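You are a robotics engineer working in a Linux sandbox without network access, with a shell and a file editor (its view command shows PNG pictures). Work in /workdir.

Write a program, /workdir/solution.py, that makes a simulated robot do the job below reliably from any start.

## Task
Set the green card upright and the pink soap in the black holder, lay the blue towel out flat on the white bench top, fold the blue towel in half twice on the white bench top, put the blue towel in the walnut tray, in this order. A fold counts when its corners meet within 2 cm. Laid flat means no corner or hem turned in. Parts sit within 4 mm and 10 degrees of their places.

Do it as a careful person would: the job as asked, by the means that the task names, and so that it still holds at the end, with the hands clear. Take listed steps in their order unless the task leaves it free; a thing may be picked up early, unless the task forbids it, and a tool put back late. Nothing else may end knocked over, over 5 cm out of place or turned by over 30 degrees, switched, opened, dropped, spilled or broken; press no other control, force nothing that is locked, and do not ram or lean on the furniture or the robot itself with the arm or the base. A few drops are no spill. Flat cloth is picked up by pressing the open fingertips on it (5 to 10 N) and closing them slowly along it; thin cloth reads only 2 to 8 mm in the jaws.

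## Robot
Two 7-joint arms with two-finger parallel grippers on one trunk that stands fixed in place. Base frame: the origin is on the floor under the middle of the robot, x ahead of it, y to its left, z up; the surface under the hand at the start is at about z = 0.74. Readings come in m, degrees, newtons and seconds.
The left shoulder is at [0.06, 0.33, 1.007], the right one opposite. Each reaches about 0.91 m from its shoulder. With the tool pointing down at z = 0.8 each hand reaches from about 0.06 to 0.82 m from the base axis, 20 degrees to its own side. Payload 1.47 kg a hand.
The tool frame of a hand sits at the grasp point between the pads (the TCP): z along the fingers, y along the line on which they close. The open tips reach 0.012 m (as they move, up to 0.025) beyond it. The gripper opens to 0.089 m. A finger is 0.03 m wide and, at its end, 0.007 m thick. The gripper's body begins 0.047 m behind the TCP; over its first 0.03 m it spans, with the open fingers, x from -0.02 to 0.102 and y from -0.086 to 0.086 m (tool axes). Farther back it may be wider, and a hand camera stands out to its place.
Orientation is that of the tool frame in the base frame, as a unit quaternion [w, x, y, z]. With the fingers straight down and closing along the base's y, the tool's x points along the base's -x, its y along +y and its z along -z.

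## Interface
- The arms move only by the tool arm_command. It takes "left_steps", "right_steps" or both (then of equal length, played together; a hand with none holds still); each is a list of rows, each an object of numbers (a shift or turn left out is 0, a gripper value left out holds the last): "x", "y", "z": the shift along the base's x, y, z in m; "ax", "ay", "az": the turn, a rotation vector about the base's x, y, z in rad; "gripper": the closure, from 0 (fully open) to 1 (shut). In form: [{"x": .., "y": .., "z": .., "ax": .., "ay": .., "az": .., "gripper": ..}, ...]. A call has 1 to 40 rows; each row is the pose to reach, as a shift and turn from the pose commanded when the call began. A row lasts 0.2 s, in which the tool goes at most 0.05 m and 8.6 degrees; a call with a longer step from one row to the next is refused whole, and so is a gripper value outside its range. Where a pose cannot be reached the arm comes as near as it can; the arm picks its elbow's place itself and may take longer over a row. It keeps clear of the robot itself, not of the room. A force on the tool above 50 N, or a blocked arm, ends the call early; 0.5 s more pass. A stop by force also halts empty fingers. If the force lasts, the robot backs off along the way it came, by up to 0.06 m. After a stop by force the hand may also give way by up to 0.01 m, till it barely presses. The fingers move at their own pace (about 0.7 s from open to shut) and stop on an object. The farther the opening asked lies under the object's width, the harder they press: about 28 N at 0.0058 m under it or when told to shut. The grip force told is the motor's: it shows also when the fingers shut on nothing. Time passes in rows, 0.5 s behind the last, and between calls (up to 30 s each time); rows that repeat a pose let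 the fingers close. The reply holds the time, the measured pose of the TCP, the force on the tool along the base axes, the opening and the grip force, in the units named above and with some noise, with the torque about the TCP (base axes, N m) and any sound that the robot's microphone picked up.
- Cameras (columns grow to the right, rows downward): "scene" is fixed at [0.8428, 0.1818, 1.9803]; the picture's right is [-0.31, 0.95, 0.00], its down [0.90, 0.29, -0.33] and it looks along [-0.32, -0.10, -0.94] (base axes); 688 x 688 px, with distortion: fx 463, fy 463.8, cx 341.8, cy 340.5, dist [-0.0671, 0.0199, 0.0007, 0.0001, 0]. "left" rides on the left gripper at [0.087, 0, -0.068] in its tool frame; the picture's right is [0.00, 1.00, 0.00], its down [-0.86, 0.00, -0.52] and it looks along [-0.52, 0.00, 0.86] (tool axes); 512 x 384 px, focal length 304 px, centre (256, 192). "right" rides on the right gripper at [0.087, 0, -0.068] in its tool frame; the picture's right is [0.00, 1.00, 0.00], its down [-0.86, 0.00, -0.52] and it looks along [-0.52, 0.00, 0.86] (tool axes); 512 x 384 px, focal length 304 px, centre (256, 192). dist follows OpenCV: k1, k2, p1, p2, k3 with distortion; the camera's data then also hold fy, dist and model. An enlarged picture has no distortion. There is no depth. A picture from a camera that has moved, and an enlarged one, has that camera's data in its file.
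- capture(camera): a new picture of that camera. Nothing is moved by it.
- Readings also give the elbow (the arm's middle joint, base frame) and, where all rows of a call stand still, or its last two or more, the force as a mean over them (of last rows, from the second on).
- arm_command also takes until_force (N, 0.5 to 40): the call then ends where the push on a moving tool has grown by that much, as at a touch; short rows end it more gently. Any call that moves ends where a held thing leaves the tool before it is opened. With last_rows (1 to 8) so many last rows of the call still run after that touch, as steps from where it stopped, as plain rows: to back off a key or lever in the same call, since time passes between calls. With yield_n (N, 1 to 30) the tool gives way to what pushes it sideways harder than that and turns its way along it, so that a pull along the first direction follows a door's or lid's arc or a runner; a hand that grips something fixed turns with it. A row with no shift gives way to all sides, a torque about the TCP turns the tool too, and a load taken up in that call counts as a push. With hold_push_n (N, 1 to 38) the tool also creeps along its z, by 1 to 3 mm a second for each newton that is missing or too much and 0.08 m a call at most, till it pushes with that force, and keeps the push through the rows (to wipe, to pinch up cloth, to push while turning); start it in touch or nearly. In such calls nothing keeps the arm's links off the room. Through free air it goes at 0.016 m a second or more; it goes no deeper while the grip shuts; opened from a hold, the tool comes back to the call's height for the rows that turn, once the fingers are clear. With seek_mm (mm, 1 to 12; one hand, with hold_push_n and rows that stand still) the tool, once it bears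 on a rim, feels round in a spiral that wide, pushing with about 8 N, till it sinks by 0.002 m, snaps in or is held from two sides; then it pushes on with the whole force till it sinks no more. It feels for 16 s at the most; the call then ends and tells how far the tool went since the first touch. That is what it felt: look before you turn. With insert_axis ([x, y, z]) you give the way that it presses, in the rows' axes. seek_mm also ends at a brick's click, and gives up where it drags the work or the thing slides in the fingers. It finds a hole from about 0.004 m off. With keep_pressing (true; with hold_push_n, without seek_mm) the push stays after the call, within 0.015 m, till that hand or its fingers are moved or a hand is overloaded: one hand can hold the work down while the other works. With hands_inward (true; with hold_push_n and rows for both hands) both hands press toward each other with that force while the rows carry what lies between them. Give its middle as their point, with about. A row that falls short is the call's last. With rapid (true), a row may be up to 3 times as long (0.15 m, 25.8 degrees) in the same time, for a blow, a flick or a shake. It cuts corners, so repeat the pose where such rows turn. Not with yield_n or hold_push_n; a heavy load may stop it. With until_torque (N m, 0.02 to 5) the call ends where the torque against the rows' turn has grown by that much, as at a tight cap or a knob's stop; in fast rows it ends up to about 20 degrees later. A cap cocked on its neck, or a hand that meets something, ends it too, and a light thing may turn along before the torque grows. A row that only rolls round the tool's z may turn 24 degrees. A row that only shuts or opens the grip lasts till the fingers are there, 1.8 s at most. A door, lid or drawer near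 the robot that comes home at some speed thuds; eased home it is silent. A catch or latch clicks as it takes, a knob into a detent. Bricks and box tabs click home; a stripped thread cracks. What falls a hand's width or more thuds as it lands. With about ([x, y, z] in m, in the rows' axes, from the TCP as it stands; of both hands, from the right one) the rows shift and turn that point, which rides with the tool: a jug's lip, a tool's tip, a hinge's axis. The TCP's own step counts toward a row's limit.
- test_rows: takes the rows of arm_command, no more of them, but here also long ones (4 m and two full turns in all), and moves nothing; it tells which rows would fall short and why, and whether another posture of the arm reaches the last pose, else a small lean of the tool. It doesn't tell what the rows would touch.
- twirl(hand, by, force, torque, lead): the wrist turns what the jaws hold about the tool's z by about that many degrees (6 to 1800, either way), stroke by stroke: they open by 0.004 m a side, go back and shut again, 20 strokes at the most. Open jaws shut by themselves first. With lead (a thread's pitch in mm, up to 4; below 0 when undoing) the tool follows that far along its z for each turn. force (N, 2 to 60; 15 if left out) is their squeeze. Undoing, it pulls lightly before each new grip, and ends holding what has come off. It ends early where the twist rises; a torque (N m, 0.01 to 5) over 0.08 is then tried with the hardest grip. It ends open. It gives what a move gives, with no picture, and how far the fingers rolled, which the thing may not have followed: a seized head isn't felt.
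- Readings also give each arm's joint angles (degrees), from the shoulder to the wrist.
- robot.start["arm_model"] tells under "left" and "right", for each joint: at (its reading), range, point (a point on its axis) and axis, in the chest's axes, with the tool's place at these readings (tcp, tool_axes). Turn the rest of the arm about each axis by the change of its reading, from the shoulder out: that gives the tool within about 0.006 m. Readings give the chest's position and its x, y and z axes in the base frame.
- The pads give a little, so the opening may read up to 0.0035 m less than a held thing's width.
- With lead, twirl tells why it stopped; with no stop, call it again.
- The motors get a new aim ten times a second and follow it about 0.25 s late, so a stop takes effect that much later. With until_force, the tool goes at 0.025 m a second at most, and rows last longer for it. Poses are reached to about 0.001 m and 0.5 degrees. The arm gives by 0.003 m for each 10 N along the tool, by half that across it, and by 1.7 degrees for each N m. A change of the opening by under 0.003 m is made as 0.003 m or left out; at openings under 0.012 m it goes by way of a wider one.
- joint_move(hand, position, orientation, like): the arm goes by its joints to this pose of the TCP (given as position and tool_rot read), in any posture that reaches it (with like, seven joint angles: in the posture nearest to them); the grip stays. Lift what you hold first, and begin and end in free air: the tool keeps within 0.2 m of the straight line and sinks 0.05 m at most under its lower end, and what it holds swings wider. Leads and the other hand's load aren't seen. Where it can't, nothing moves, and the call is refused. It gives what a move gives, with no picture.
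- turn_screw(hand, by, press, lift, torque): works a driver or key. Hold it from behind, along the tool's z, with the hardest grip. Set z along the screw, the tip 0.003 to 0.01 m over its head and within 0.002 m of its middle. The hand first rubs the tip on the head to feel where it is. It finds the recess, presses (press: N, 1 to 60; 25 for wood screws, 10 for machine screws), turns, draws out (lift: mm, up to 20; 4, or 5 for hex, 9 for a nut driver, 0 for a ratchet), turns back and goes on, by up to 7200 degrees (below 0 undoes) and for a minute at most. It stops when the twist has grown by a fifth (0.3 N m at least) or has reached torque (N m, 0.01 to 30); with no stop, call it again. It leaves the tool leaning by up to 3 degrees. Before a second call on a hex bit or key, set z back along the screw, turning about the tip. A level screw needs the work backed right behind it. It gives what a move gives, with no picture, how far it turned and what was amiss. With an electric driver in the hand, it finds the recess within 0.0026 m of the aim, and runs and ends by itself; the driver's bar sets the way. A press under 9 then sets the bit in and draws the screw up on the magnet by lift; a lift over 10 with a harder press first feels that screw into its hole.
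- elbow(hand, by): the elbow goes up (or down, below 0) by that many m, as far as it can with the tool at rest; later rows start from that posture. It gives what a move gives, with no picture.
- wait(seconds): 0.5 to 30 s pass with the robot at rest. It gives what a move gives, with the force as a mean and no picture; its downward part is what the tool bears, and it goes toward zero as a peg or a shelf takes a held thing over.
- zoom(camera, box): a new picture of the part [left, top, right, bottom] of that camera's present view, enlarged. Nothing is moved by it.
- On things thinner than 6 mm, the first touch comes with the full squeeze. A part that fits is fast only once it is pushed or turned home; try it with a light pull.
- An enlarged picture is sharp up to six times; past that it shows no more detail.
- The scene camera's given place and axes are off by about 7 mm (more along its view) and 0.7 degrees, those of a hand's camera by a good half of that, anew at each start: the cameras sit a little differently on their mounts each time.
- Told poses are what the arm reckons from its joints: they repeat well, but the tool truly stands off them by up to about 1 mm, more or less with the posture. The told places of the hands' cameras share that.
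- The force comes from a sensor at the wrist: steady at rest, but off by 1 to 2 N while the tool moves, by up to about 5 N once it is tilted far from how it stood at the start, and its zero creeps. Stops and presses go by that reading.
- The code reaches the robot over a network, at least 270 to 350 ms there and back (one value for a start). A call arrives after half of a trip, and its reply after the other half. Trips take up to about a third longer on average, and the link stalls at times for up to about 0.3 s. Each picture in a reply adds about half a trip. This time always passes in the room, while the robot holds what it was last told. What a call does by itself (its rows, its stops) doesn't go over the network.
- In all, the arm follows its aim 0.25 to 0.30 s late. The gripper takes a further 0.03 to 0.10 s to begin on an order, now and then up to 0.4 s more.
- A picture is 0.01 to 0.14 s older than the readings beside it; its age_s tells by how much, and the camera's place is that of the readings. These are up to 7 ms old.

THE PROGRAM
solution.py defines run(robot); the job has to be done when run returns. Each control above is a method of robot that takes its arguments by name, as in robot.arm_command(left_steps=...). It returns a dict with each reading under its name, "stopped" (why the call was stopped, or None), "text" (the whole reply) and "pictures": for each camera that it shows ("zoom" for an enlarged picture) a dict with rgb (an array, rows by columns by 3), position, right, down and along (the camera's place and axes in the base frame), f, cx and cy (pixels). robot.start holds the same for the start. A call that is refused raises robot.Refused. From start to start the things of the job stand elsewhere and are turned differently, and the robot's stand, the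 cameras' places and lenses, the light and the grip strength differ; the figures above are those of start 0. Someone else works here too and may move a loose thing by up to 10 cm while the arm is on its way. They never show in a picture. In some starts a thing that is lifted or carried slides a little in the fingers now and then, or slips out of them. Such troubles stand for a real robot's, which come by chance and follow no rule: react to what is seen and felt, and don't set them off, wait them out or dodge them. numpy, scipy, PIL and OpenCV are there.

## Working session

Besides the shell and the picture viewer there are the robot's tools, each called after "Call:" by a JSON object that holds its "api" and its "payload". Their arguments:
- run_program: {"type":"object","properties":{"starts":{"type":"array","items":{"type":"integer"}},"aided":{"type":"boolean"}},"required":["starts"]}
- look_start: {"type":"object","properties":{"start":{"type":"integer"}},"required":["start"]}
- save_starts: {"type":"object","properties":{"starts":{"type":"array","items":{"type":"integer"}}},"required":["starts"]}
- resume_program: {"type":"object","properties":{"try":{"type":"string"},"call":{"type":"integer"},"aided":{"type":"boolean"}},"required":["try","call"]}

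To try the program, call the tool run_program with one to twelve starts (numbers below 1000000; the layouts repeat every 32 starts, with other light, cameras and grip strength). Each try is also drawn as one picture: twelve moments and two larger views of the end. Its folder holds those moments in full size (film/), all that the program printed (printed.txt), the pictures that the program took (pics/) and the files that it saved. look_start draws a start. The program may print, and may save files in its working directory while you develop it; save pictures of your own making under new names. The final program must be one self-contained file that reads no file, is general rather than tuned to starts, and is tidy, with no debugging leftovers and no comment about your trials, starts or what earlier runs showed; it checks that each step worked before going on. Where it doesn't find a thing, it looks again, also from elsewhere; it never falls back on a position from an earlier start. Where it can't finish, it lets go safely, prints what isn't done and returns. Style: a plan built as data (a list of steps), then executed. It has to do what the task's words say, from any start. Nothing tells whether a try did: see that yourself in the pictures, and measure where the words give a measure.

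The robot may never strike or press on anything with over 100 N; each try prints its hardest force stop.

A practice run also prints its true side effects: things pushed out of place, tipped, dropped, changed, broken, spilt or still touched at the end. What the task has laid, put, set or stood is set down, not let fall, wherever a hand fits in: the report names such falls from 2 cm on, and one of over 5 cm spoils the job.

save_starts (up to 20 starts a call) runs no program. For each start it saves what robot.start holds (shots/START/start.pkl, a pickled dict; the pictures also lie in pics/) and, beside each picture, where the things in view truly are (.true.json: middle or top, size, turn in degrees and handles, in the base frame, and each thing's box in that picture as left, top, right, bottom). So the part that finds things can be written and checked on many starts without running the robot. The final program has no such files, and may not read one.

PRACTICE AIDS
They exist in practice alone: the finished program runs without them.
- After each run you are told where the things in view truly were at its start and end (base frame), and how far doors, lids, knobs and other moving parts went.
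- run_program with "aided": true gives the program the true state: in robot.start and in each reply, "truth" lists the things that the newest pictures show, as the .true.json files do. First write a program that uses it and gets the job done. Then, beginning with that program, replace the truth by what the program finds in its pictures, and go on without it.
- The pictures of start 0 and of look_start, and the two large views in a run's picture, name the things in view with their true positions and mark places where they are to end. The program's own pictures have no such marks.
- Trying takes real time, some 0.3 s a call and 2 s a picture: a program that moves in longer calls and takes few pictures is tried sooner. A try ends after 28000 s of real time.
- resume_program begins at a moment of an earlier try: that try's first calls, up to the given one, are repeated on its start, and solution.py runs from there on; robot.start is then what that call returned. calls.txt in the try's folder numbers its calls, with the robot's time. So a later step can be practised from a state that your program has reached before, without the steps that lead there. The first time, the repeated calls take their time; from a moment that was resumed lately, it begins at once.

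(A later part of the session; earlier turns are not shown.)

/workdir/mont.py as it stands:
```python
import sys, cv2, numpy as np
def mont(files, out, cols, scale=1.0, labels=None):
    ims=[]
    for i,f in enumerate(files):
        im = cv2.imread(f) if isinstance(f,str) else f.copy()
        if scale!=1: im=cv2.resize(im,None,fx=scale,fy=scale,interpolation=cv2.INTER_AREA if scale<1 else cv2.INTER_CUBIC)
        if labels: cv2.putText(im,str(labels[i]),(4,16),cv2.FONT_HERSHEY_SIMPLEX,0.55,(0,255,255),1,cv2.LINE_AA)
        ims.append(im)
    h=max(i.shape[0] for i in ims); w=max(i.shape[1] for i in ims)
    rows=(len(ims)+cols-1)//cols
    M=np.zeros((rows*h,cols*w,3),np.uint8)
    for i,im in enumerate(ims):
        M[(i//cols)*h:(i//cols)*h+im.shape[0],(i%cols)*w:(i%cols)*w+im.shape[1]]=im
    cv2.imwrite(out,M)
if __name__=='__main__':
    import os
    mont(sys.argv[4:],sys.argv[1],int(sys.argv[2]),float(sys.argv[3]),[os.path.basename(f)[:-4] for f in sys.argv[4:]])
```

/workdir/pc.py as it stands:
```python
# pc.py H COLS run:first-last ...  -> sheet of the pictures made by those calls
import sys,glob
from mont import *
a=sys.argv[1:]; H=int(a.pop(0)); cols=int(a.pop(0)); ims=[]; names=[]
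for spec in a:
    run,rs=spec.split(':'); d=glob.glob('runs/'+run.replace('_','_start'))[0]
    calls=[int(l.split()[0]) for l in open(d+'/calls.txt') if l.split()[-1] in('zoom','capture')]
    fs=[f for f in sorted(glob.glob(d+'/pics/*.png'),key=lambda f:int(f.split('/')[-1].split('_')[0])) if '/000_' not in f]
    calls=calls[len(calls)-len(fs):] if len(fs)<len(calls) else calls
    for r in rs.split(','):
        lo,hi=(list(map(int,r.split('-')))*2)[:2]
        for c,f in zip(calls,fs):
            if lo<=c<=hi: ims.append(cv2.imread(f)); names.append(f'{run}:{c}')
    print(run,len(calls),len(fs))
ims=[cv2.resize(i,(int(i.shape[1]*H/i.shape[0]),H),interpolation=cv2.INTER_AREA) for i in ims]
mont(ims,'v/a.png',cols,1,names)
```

View /workdir/v/a.png

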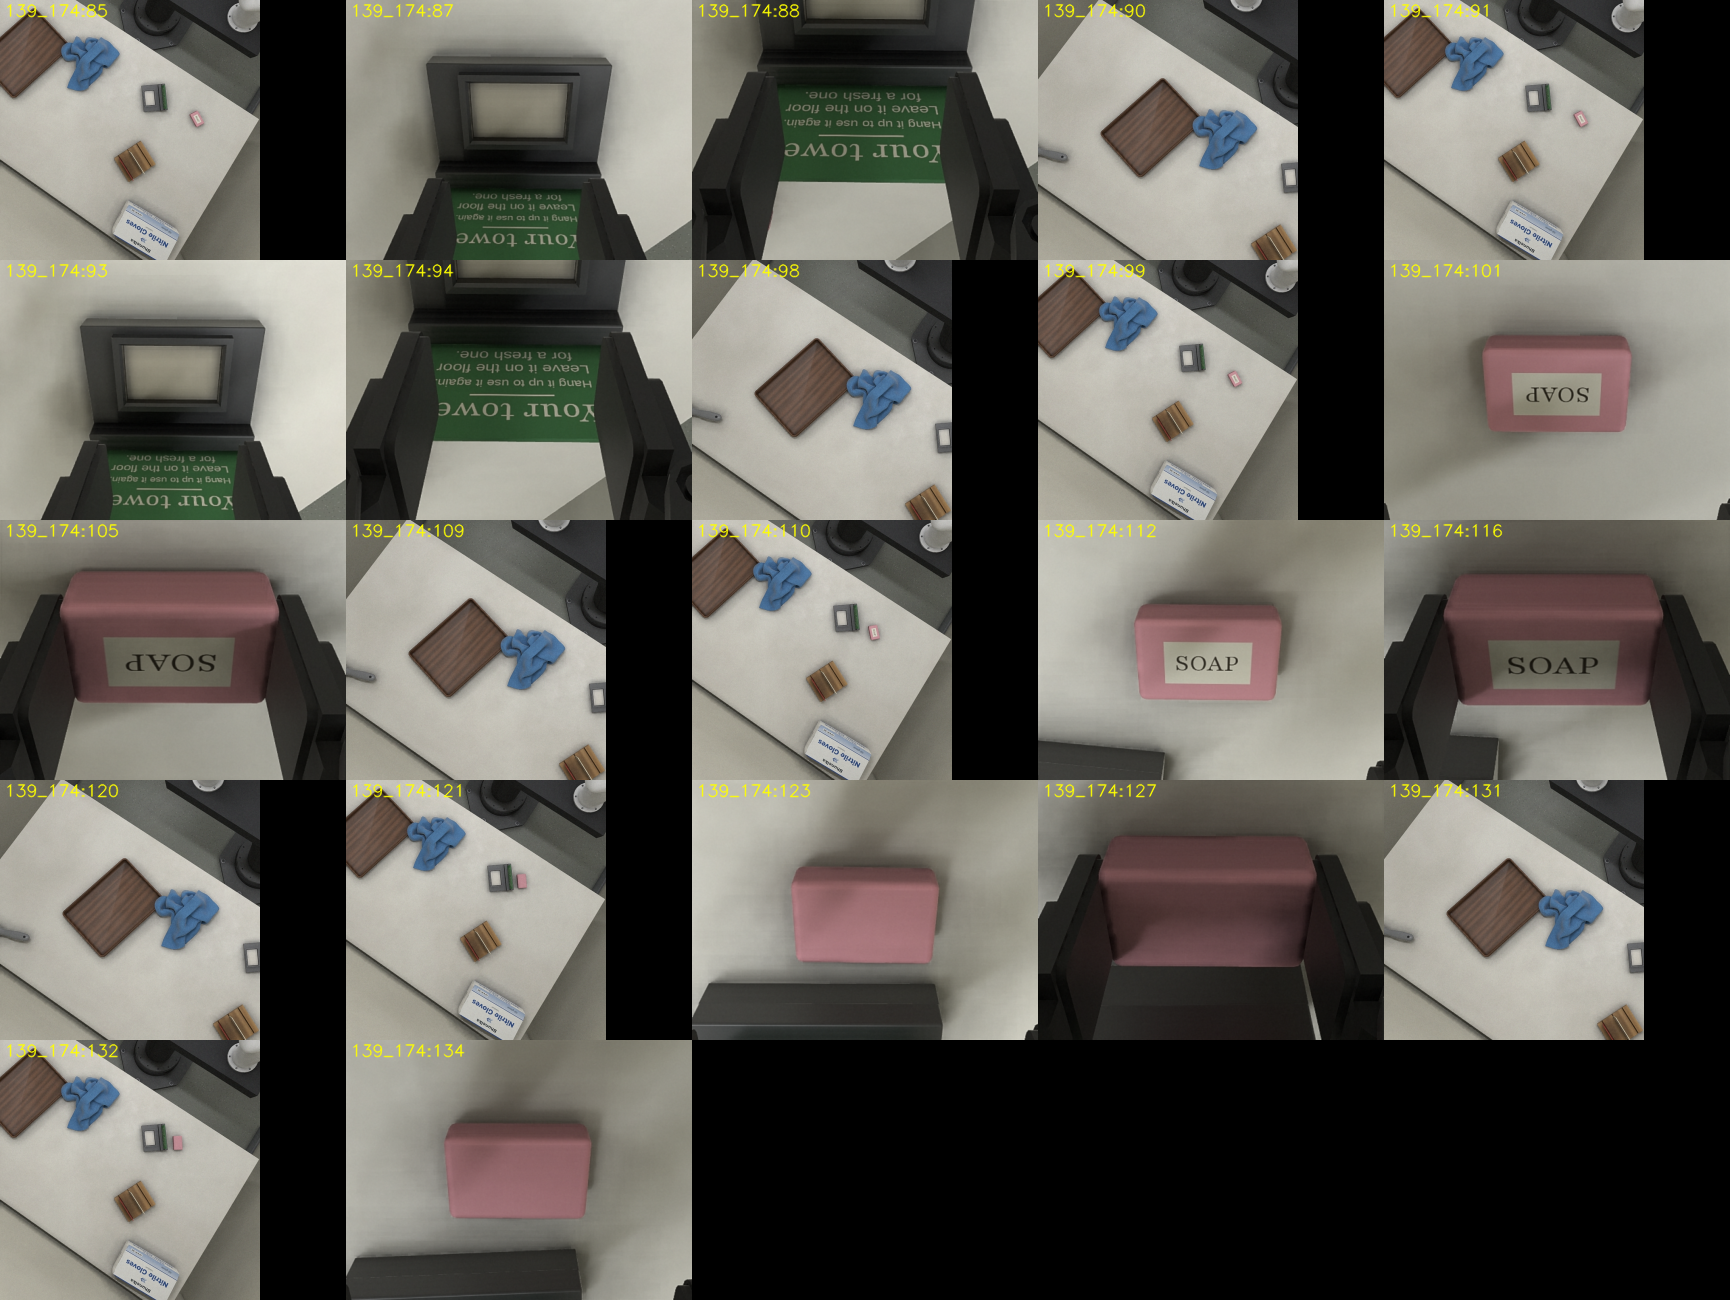

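```bash
cd /workdir && for d in runs/1[0-3]?_start*; do n=$(grep -c "load pink soap" $d/log.txt 2>/dev/null); s=$(awk '/STEP 2/,/STEP 3/' $d/log.txt 2>/dev/null | grep -c "TROUBLE"); c=$(awk '/STEP 1 /,/STEP 2/' $d/log.txt 2>/dev/null | grep -c "TROUBLE"); if [ "${n:-0}" != "0" ]; then echo -n "$(basename $d):$n/$s/$c "; fi; done; echo; grep -n "SOAP\b" src/d_shape.py; grep -n "class Holder" -A25 src/d_shape.py; ls runs/139_start174; cat src/b_rig.py
```

```text
136_start66:1/0/0 136_start70:1/0/0 136_start71:1/0/0 136_start72:1/0/0 136_start73:1/0/0 136_start76:1/0/0 136_start78:1/0/0 136_start83:1/0/0 136_start91:1/0/1 136_start93:1/0/0 136_start95:1/0/0 137_start107:1/0/0 137_start109:1/1/0 137_start112:1/0/1 137_start113:1/2/0 137_start126:1/0/0 137_start66:1/0/0 137_start72:1/0/0 137_start73:1/0/0 137_start90:1/0/0 137_start91:1/0/0 137_start93:1/0/0 137_start96:1/0/0 138_start129:1/0/0 138_start131:1/0/0 138_start132:1/0/0 138_start133:2/0/0 138_start138:1/2/0 138_start143:1/0/0 138_start146:2/1/0 138_start148:1/1/0 138_start150:1/0/0 138_start151:1/0/0 139_start160:1/0/0 139_start162:1/1/0 139_start166:1/0/0 139_start167:1/0/0 139_start168:1/0/0 139_start169:1/0/0 139_start171:1/0/0 139_start172:1/0/0 139_start173:1/0/0 139_start174:5/9/2 139_start176:1/0/1 139_start189:1/0/0 
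209:SUNK_SOAP = Shape("pink soap", [[(-0.0275, -0.0175, 0.002), (0.0275, 0.0175, 0.019)]], pinkness, rounding=0.003)
210:SOAP = Shape("pink soap", [[(-0.0275, -0.0175, 0.0), (0.0275, 0.0175, 0.019)]], pinkness, rounding=0.003)
158:class Holder(Shape):
159-    """A dark plate with a slot between two bars, and a pale recess with a rim."""
160-
161-    SLOT = np.array([0.0, 0.0322, 0.016])
162-    RECESS = np.array([0.0, -0.018, 0.016])
163-    FLOOR = Hollow("recess", [RECESS + [(-0.0286, -0.0186, 0.0), (0.0286, 0.0186, 0.006)]], None)
164-    REACHES = (0.008, 0.006, 0.004, 0.003, 0.002, 0.002)
165-
166-    def fit(self, view, frame, image, freedom=Shape.LEVEL):
167-        frame, share = super().fit(view, frame, image, freedom)
168-        if share < self.enough or view.read(pinkness(view), frame.outward([self.RECESS]))[0] > 0.3:
169-            return frame, share
170-        closer, sharp = self.FLOOR.fit(view, frame, view.shade, freedom[:5] + (0.01,))
171-        return closer if sharp > np.clip(share, 0.45, 0.7) - 0.05 else frame, share
172-
173-    def in_recess(self, points):
174-        return np.all(np.abs(points[..., :2] - self.RECESS[:2]) < [0.028, 0.018], -1)
175-
176-    def pattern(self, xy):
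177-        """1 where the holder is dark from above, 0 in the recess and around it."""
178-        return (np.all(np.abs(xy) < self.size[:2] / 2, -1) & ~self.in_recess(xy)).astype(np.float32)
179-
180-    def likeness(self, view, frame, colour):
181-        points = np.array(list(product(np.arange(-0.068, 0.07, 0.004), np.arange(-0.062, 0.064, 0.004), [self.RECESS[2]])))
182-        points, eye = points[view.read(view.clear, frame.outward(points)) > 0.99], frame.inward(view.position)
183-        if len(points) < 330:
c_222.png
c_233.png
c_251.png
c_252.png
c_267.png
c_284.png
c_295.png
c_310.png
c_311.png
c_327.png
c_328.png
c_333.png
c_334.png
c_352.png
c_353.png
c_357.png
c_358.png
calls.txt
ck_0.pkl
ck_110.pkl
ck_121.pkl
ck_13.pkl
ck_132.pkl
ck_143.pkl
ck_179.pkl
ck_208.pkl
ck_248.pkl
ck_281.pkl
ck_32.pkl
ck_324.pkl
ck_347.pkl
ck_404.pkl
ck_45.pkl
ck_70.pkl
ck_79.pkl
ck_85.pkl
ck_91.pkl
ck_99.pkl
film
film.png
l_339_left.pkl
l_345_scene.pkl
l_346_scene.pkl
l_363_right.pkl
l_369_left.pkl
l_385_right.pkl
l_400_right.pkl
l_418_right.pkl
log.txt
o_220.png
o_230.png
o_248.png
o_249.png
o_265.png
o_281.png
o_282.png
o_293.png
o_308.png
o_324.png
o_325.png
o_344.png
o_347.png
o_348.png
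o_349.png
o_367.png
o_371.png
o_372.png
o_383.png
o_387.png
o_388.png
o_398.png
o_404.png
o_405.png
o_416.png
o_423.png
o_424.png
pics
printed.txt
solution.py


# ---------------------------------------------------------------- the robot

class Trouble(Exception):
    """A step did not go as planned."""


class Pose:
    """A hand's place: where its shut fingertips are, the heading of its camera side, the fingers' lean, the opening."""

    BALLS = np.array([(0.0, 0.0, 0.0, 0.03), (0.0, -0.03, -0.05, 0.03), (0.0, 0.03, -0.05, 0.03), (0.085, 0.0, -0.07, 0.03),
                      (0.0, 0.0, -0.1, 0.05), (0.0, 0.0, -0.17, 0.055), (0.0, 0.0, -0.24, 0.06)])

    def __init__(self, position, heading, lean=(0.0, 0.0), opening=None):
        self.position = np.array(position, float)
        self.heading = float(heading)
        self.lean = np.array(lean, float)
        self.opening = opening

    @classmethod
    def of(cls, tool):
        fingers = tool.axes[:, 2]
        lean = unit(fingers[:2]) * math.degrees(math.atan2(np.linalg.norm(fingers[:2]), -fingers[2]))
        upright = turn(np.radians([-lean[1], lean[0], 0.0])) @ tool.axes
        return cls(tool.origin + TIPS * fingers, angle_of(upright[:, 0]), lean)

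    @cached_property
    def axes(self):
        return tool_axes(self.heading, self.lean)

    @property
    def tcp(self):
        return self.position - TIPS * self.axes[:, 2]

    @property
    def tool(self):
        return Frame(self.tcp, self.axes)

    def but(self, shift=(0.0, 0.0, 0.0), z=None, **changes):
        fields = dict(position=self.position, heading=self.heading, lean=self.lean, opening=None)
        fields.update(changes)
        pose = Pose(**fields)
        pose.position += shift
        if z is not None:
            pose.position[2] = z
        return pose

    def clearance(self, points, opening):
        """The least distance from the hand, with its camera, to these points."""
        if not len(points):
            return 1.0
        local, half = self.tool.inward(points), opening / 2
        local[:, 1] = np.abs(local[:, 1])
        parts = np.array([[(-0.016, 0.0, -0.03), (0.016, half + 0.012, tip_reach(opening))],
                          [(-0.02, 0.0, -0.2), (0.02, half + 0.042, -0.022)],
                          [(-0.04, 0.0, -0.2), (0.105, 0.045, -0.047)]])
        outside = np.maximum(parts[:, :1] - local, local - parts[:, 1:])
        return float((np.linalg.norm(np.maximum(outside, 0), axis=2) + np.minimum(outside.max(2), 0)).min())


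class Rig:
    """The robot's calls, with its newest readings."""

    def __init__(self, robot):
        self.robot = robot
        self.state, self.loads = dict(robot.start), {}
        chest = np.array(self.state["chest position"], float)
        self.chain = {h: Chain(robot.start["arm_model"][h], chest, self.state["chest axes"]) for h in HANDS}

    def call(self, control, **arguments):
        reply = getattr(self.robot, control)(**arguments)
        self.state.update(reply)
        return reply

    def tool(self, hand):
        w, x, y, z = self.state[hand + "_tool_rot"]
        return Frame(self.state[hand + "_position"], Rotation.from_quat([x, y, z, w]).as_matrix())

    def pose(self, hand):
        return Pose.of(self.tool(hand))

    def position(self, hand):
        return self.pose(hand).position

    def opening(self, hand):
        return self.state[hand + "_opening"]

    def force(self, hand):
        return np.array(self.state[hand + "_ft_force"], float)

    def joints(self, hand):
        return np.array(self.state[hand + "_joint angles"], float)

    def solids(self, hand):
        """Sets of points whose hulls hold the arm's links, the hand and its camera."""
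        joints, tool = self.chain[hand].forward(np.radians(self.joints(hand)))[2], self.tool(hand)
        ball = 0.068 * np.array([unit(way) for way in product((-1, 0, 1), repeat=3)])
        line = [joints[0], joints[3], joints[4], joints[5], joints[6], tool.outward(UP * -0.14)]
        links = [np.vstack([a + ball, b + ball]) for a, b in zip(line, line[1:])]
        parts = [[(-0.02, -0.03, -0.05), (0.02, 0.03, TIPS)], [(-0.04, -0.065, -0.14), (0.04, 0.065, -0.03)],
                 [(0.0, -0.025, -0.1), (0.115, 0.025, -0.045)]]
        return links + [tool.outward(box_corners(part)) for part in parts]

    def roll(self, hand, pose):
        """The wrist's turn away from its middle."""
        return wrap(pose.heading - self.chain[hand].azimuth(pose.position))

    def leaning(self, hand, pose, line=None):
        """The pose with the fingers swung out or in, along `line` if given, as far as the arm needs to reach it."""
        outward = unit((pose.position - self.chain[hand].shoulder)[:2])
        way = outward if line is None else line * np.copysign(1.0, line @ outward)
        leans = pose.lean + np.outer(sorted(range(55, -26, -1), key=abs), way)
        return pose.but(lean=leans[np.argmin(self.chain[hand].overreach(pose.position, leans))], opening=pose.opening)

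    def gap(self, poses, forearms=True):
        """The room between the arms, with these hands at these poses and any other where it is."""
        balls = []
        for hand, chain in self.chain.items():
            pose = poses.get(hand) or self.pose(hand)
            balls.append(np.column_stack([pose.tool.outward(Pose.BALLS[:, :3]), Pose.BALLS[:, 3]]))
            joints = chain.solve(pose.tcp, pose.axes) if forearms else None
            if joints is not None:
                elbow, wrist = chain.forward(joints)[2][[3, 5]]
                balls[-1] = np.vstack([balls[-1], np.insert(np.linspace(elbow, wrist, 8), 3, 0.06, axis=1)])
        return (distance_matrix(balls[0][:, :3], balls[1][:, :3]) - balls[0][:, 3:] - balls[1][:, 3]).min()

    def between(self, hand, a, b, share):
        """The pose part way from a to b, with the wrist turning the way that its range allows."""
        chain = self.chain[hand]
        sweep = wrap(chain.azimuth(b.position) - chain.azimuth(a.position)) + self.roll(hand, b) - self.roll(hand, a)
        return Pose(a.position + share * (b.position - a.position), a.heading + share * sweep,
                    a.lean + share * (b.lean - a.lean), b.opening)

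    def sample(self, paths, speed):
        """Poses one row apart along the hands' paths."""
        last = {h: self.pose(h) for h in paths}
        rows = {h: [] for h in paths}
        for leg in range(max(len(p) for p in paths.values())):
            goals = {h: p[min(leg, len(p) - 1)] for h, p in paths.items()}
            count = 1
            for h, goal in goals.items():
                half = self.between(h, last[h], goal, 0.5)
                spin = 2 * math.hypot(half.heading - last[h].heading, np.linalg.norm(half.lean - last[h].lean))
                shift = np.linalg.norm(goal.position - last[h].position) + TIPS * math.radians(spin) * 0.5
                count = max(count, math.ceil(shift / min(0.2 * speed, 0.045)), math.ceil(spin / 7.5))
            for h, goal in goals.items():
                rows[h] += [self.between(h, last[h], goal, (i + 1) / count) for i in range(count)]
            last = goals
        return rows

    @staticmethod
    def row(pose, tool):
        values = np.r_[pose.tcp - tool.origin, turn_vector(pose.axes @ tool.axes.T)]
        row = dict(zip(("x", "y", "z", "ax", "ay", "az"), values.tolist()))
        if pose.opening is not None:
            row["gripper"] = float(np.clip(1.0 - pose.opening / MAX_OPENING, 0.0, 1.0))
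        return row

    def miss(self, hand, pose):
        """How far the hand is from a pose, in rows."""
        tool = self.tool(hand)
        spin = np.degrees(np.linalg.norm(turn_vector(pose.axes @ tool.axes.T)))
        return max(np.linalg.norm(pose.tcp - tool.origin) / 0.05, spin / 8.6)

    def play(self, rows, **options):
        """Sends poses as rows, in as few calls as may be. Returns why the arms stopped, or None."""
        rows = {h: list(poses) for h, poses in rows.items()}
        while all(rows.values()):
            gap = max(self.miss(h, poses[0]) for h, poses in rows.items())
            if gap > 1.8:
                return "an arm fell short"
            steps = {}
            for h, poses in rows.items():
                if gap > 0.98:
                    poses.insert(0, self.between(h, self.pose(h), poses[0], 0.5))
                tool = self.tool(h)
                near = takewhile(lambda p: np.linalg.norm(turn_vector(p.axes @ tool.axes.T)) < 2.8, poses[:40])
                steps[h] = [self.row(pose, tool) for pose in near]
            count = min(len(s) for s in steps.values())
            reply = self.call("arm_command", **{h + "_steps": s[:count] for h, s in steps.items()}, **options)
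            if reply["stopped"]:
                for hand in rows:
                    if f"({hand} hand): the held thing left" in reply["stopped"]:
                        self.loads.pop(hand, None)
                return reply["stopped"]
            rows = {h: poses[count:] for h, poses in rows.items()}
        return None

    def move(self, paths, speed=0.235, **options):
        rows = self.sample(paths, speed)
        room = min(self.gap(dict(zip(rows, poses)), False) for poses in zip(*rows.values()))
        if room < min(0.005, self.gap({}, False) - 0.002):
            return "the hands would meet"
        return self.play(rows, **options)

    def go(self, paths, speed=0.235):
        """A move that has to arrive."""
        stopped = self.move(paths, speed)
        if stopped or any(self.miss(h, path[-1]) > 0.4 for h, path in paths.items()):
            raise Trouble(stopped or "an arm fell short")

    def route(self, hand, goal, height):
        """Up to a safe height, over, and down to the goal."""
        start, goal = self.pose(hand), self.leaning(hand, goal)
        if np.linalg.norm((goal.position - start.position)[:2]) < 0.012 and abs(wrap(goal.heading - start.heading)) < 6:
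            return [goal] * 3
        return [self.leaning(hand, start.but(z=max(height, start.position[2]))),
                self.leaning(hand, goal.but(z=max(height, goal.position[2]), opening=goal.opening)), goal]

    def travel(self, goals, height=TOP + 0.13):
        self.go({h: self.route(h, goal, height) for h, goal in goals.items()})

    def grip(self, openings):
        self.play({h: [self.pose(h).but(opening=opening)] for h, opening in openings.items()})

    def rise(self, hands, z, speed=0.18):
        low = [h for h in hands if self.position(h)[2] < z - 0.005]
        if low:
            self.play(self.sample({h: [self.leaning(h, self.pose(h).but(z=z))] for h in low}, speed))

    def raise_elbows(self, hands):
        for hand in hands:
            if abs(np.sin(np.radians(self.joints(hand)[1:3])).prod()) > 0.22:
                self.call("elbow", hand=hand, by=0.3)

    def unwind(self, hand, pose):
        """Goes to a pose by the joints, ending with the elbow up."""
        self.rise([hand], TOP + 0.18)
        if self.position(hand)[2] < TOP + 0.14:
            raise Trouble(f"the {hand} hand cannot rise")
        joints = self.chain[hand].solve(pose.tcp, pose.axes)
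        x, y, z, w = Rotation.from_matrix(pose.axes).as_quat().tolist()
        try:
            self.call("joint_move", hand=hand, position=pose.tcp.tolist(), orientation=[w, x, y, z],
                      like=np.degrees(joints).tolist())
        except self.robot.Refused:
            self.move({hand: [pose]})
```

```bash
cd /workdir && python3 pc.py 300 4 139_174:70-84 139_174:138-150 && grep -n "in hand" runs/139_start174/log.txt
```

```text
139_174 170 170
139_174 170 170
6:in hand 0.9898254911778337 [-0.2537  0.9047 63.8542] [-0.4122  0.0279  0.1289]
13:in hand 1.0 [ 0.4603  0.8869 63.9057] [-0.5794  0.075   0.1266]
20:in hand 1.0 [ 0.1572  1.495  63.8793] [-0.9265  0.0798  0.1133]
22:in hand 1.0 [ 0.0484  0.7439 63.8324] [ 0.6585 -0.0561 -0.0067]
30:in hand 0.0 [ 0.   0.  28.5] [0. 0. 0.]
35:in hand 0.0 [ 0.   0.  28.5] [0. 0. 0.]
40:in hand 0.0 [ 0.   0.  28.5] [0. 0. 0.]
45:in hand 0.0 [ 0.   0.  28.5] [0. 0. 0.]
50:in hand 0.7455066387469952 [ 0.62    0.3443 27.7847] [ 0.6547  0.1013 -0.0077]
56:in hand 0.7619168795072115 [-0.6812  1.1799 27.7703] [-0.5766 -0.2747 -0.0255]
62:in hand 0.8 [-1.3674  0.6722 27.9364] [-0.7292 -0.3482 -0.0246]
68:in hand 0.8869378309983473 [-1.6506  0.944  28.7046] [-0.6154 -0.0479 -0.0014]
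74:in hand 0.0 [ 0.   0.  28.5] [0. 0. 0.]
79:in hand 0.8 [ 0.0046  0.5692 28.1656] [ 0.7819  0.3374 -0.0165]
81:in hand 0.7755858201246996 [-0.124   0.6526 27.8137] [ 0.6292  0.126  -0.0074]
```

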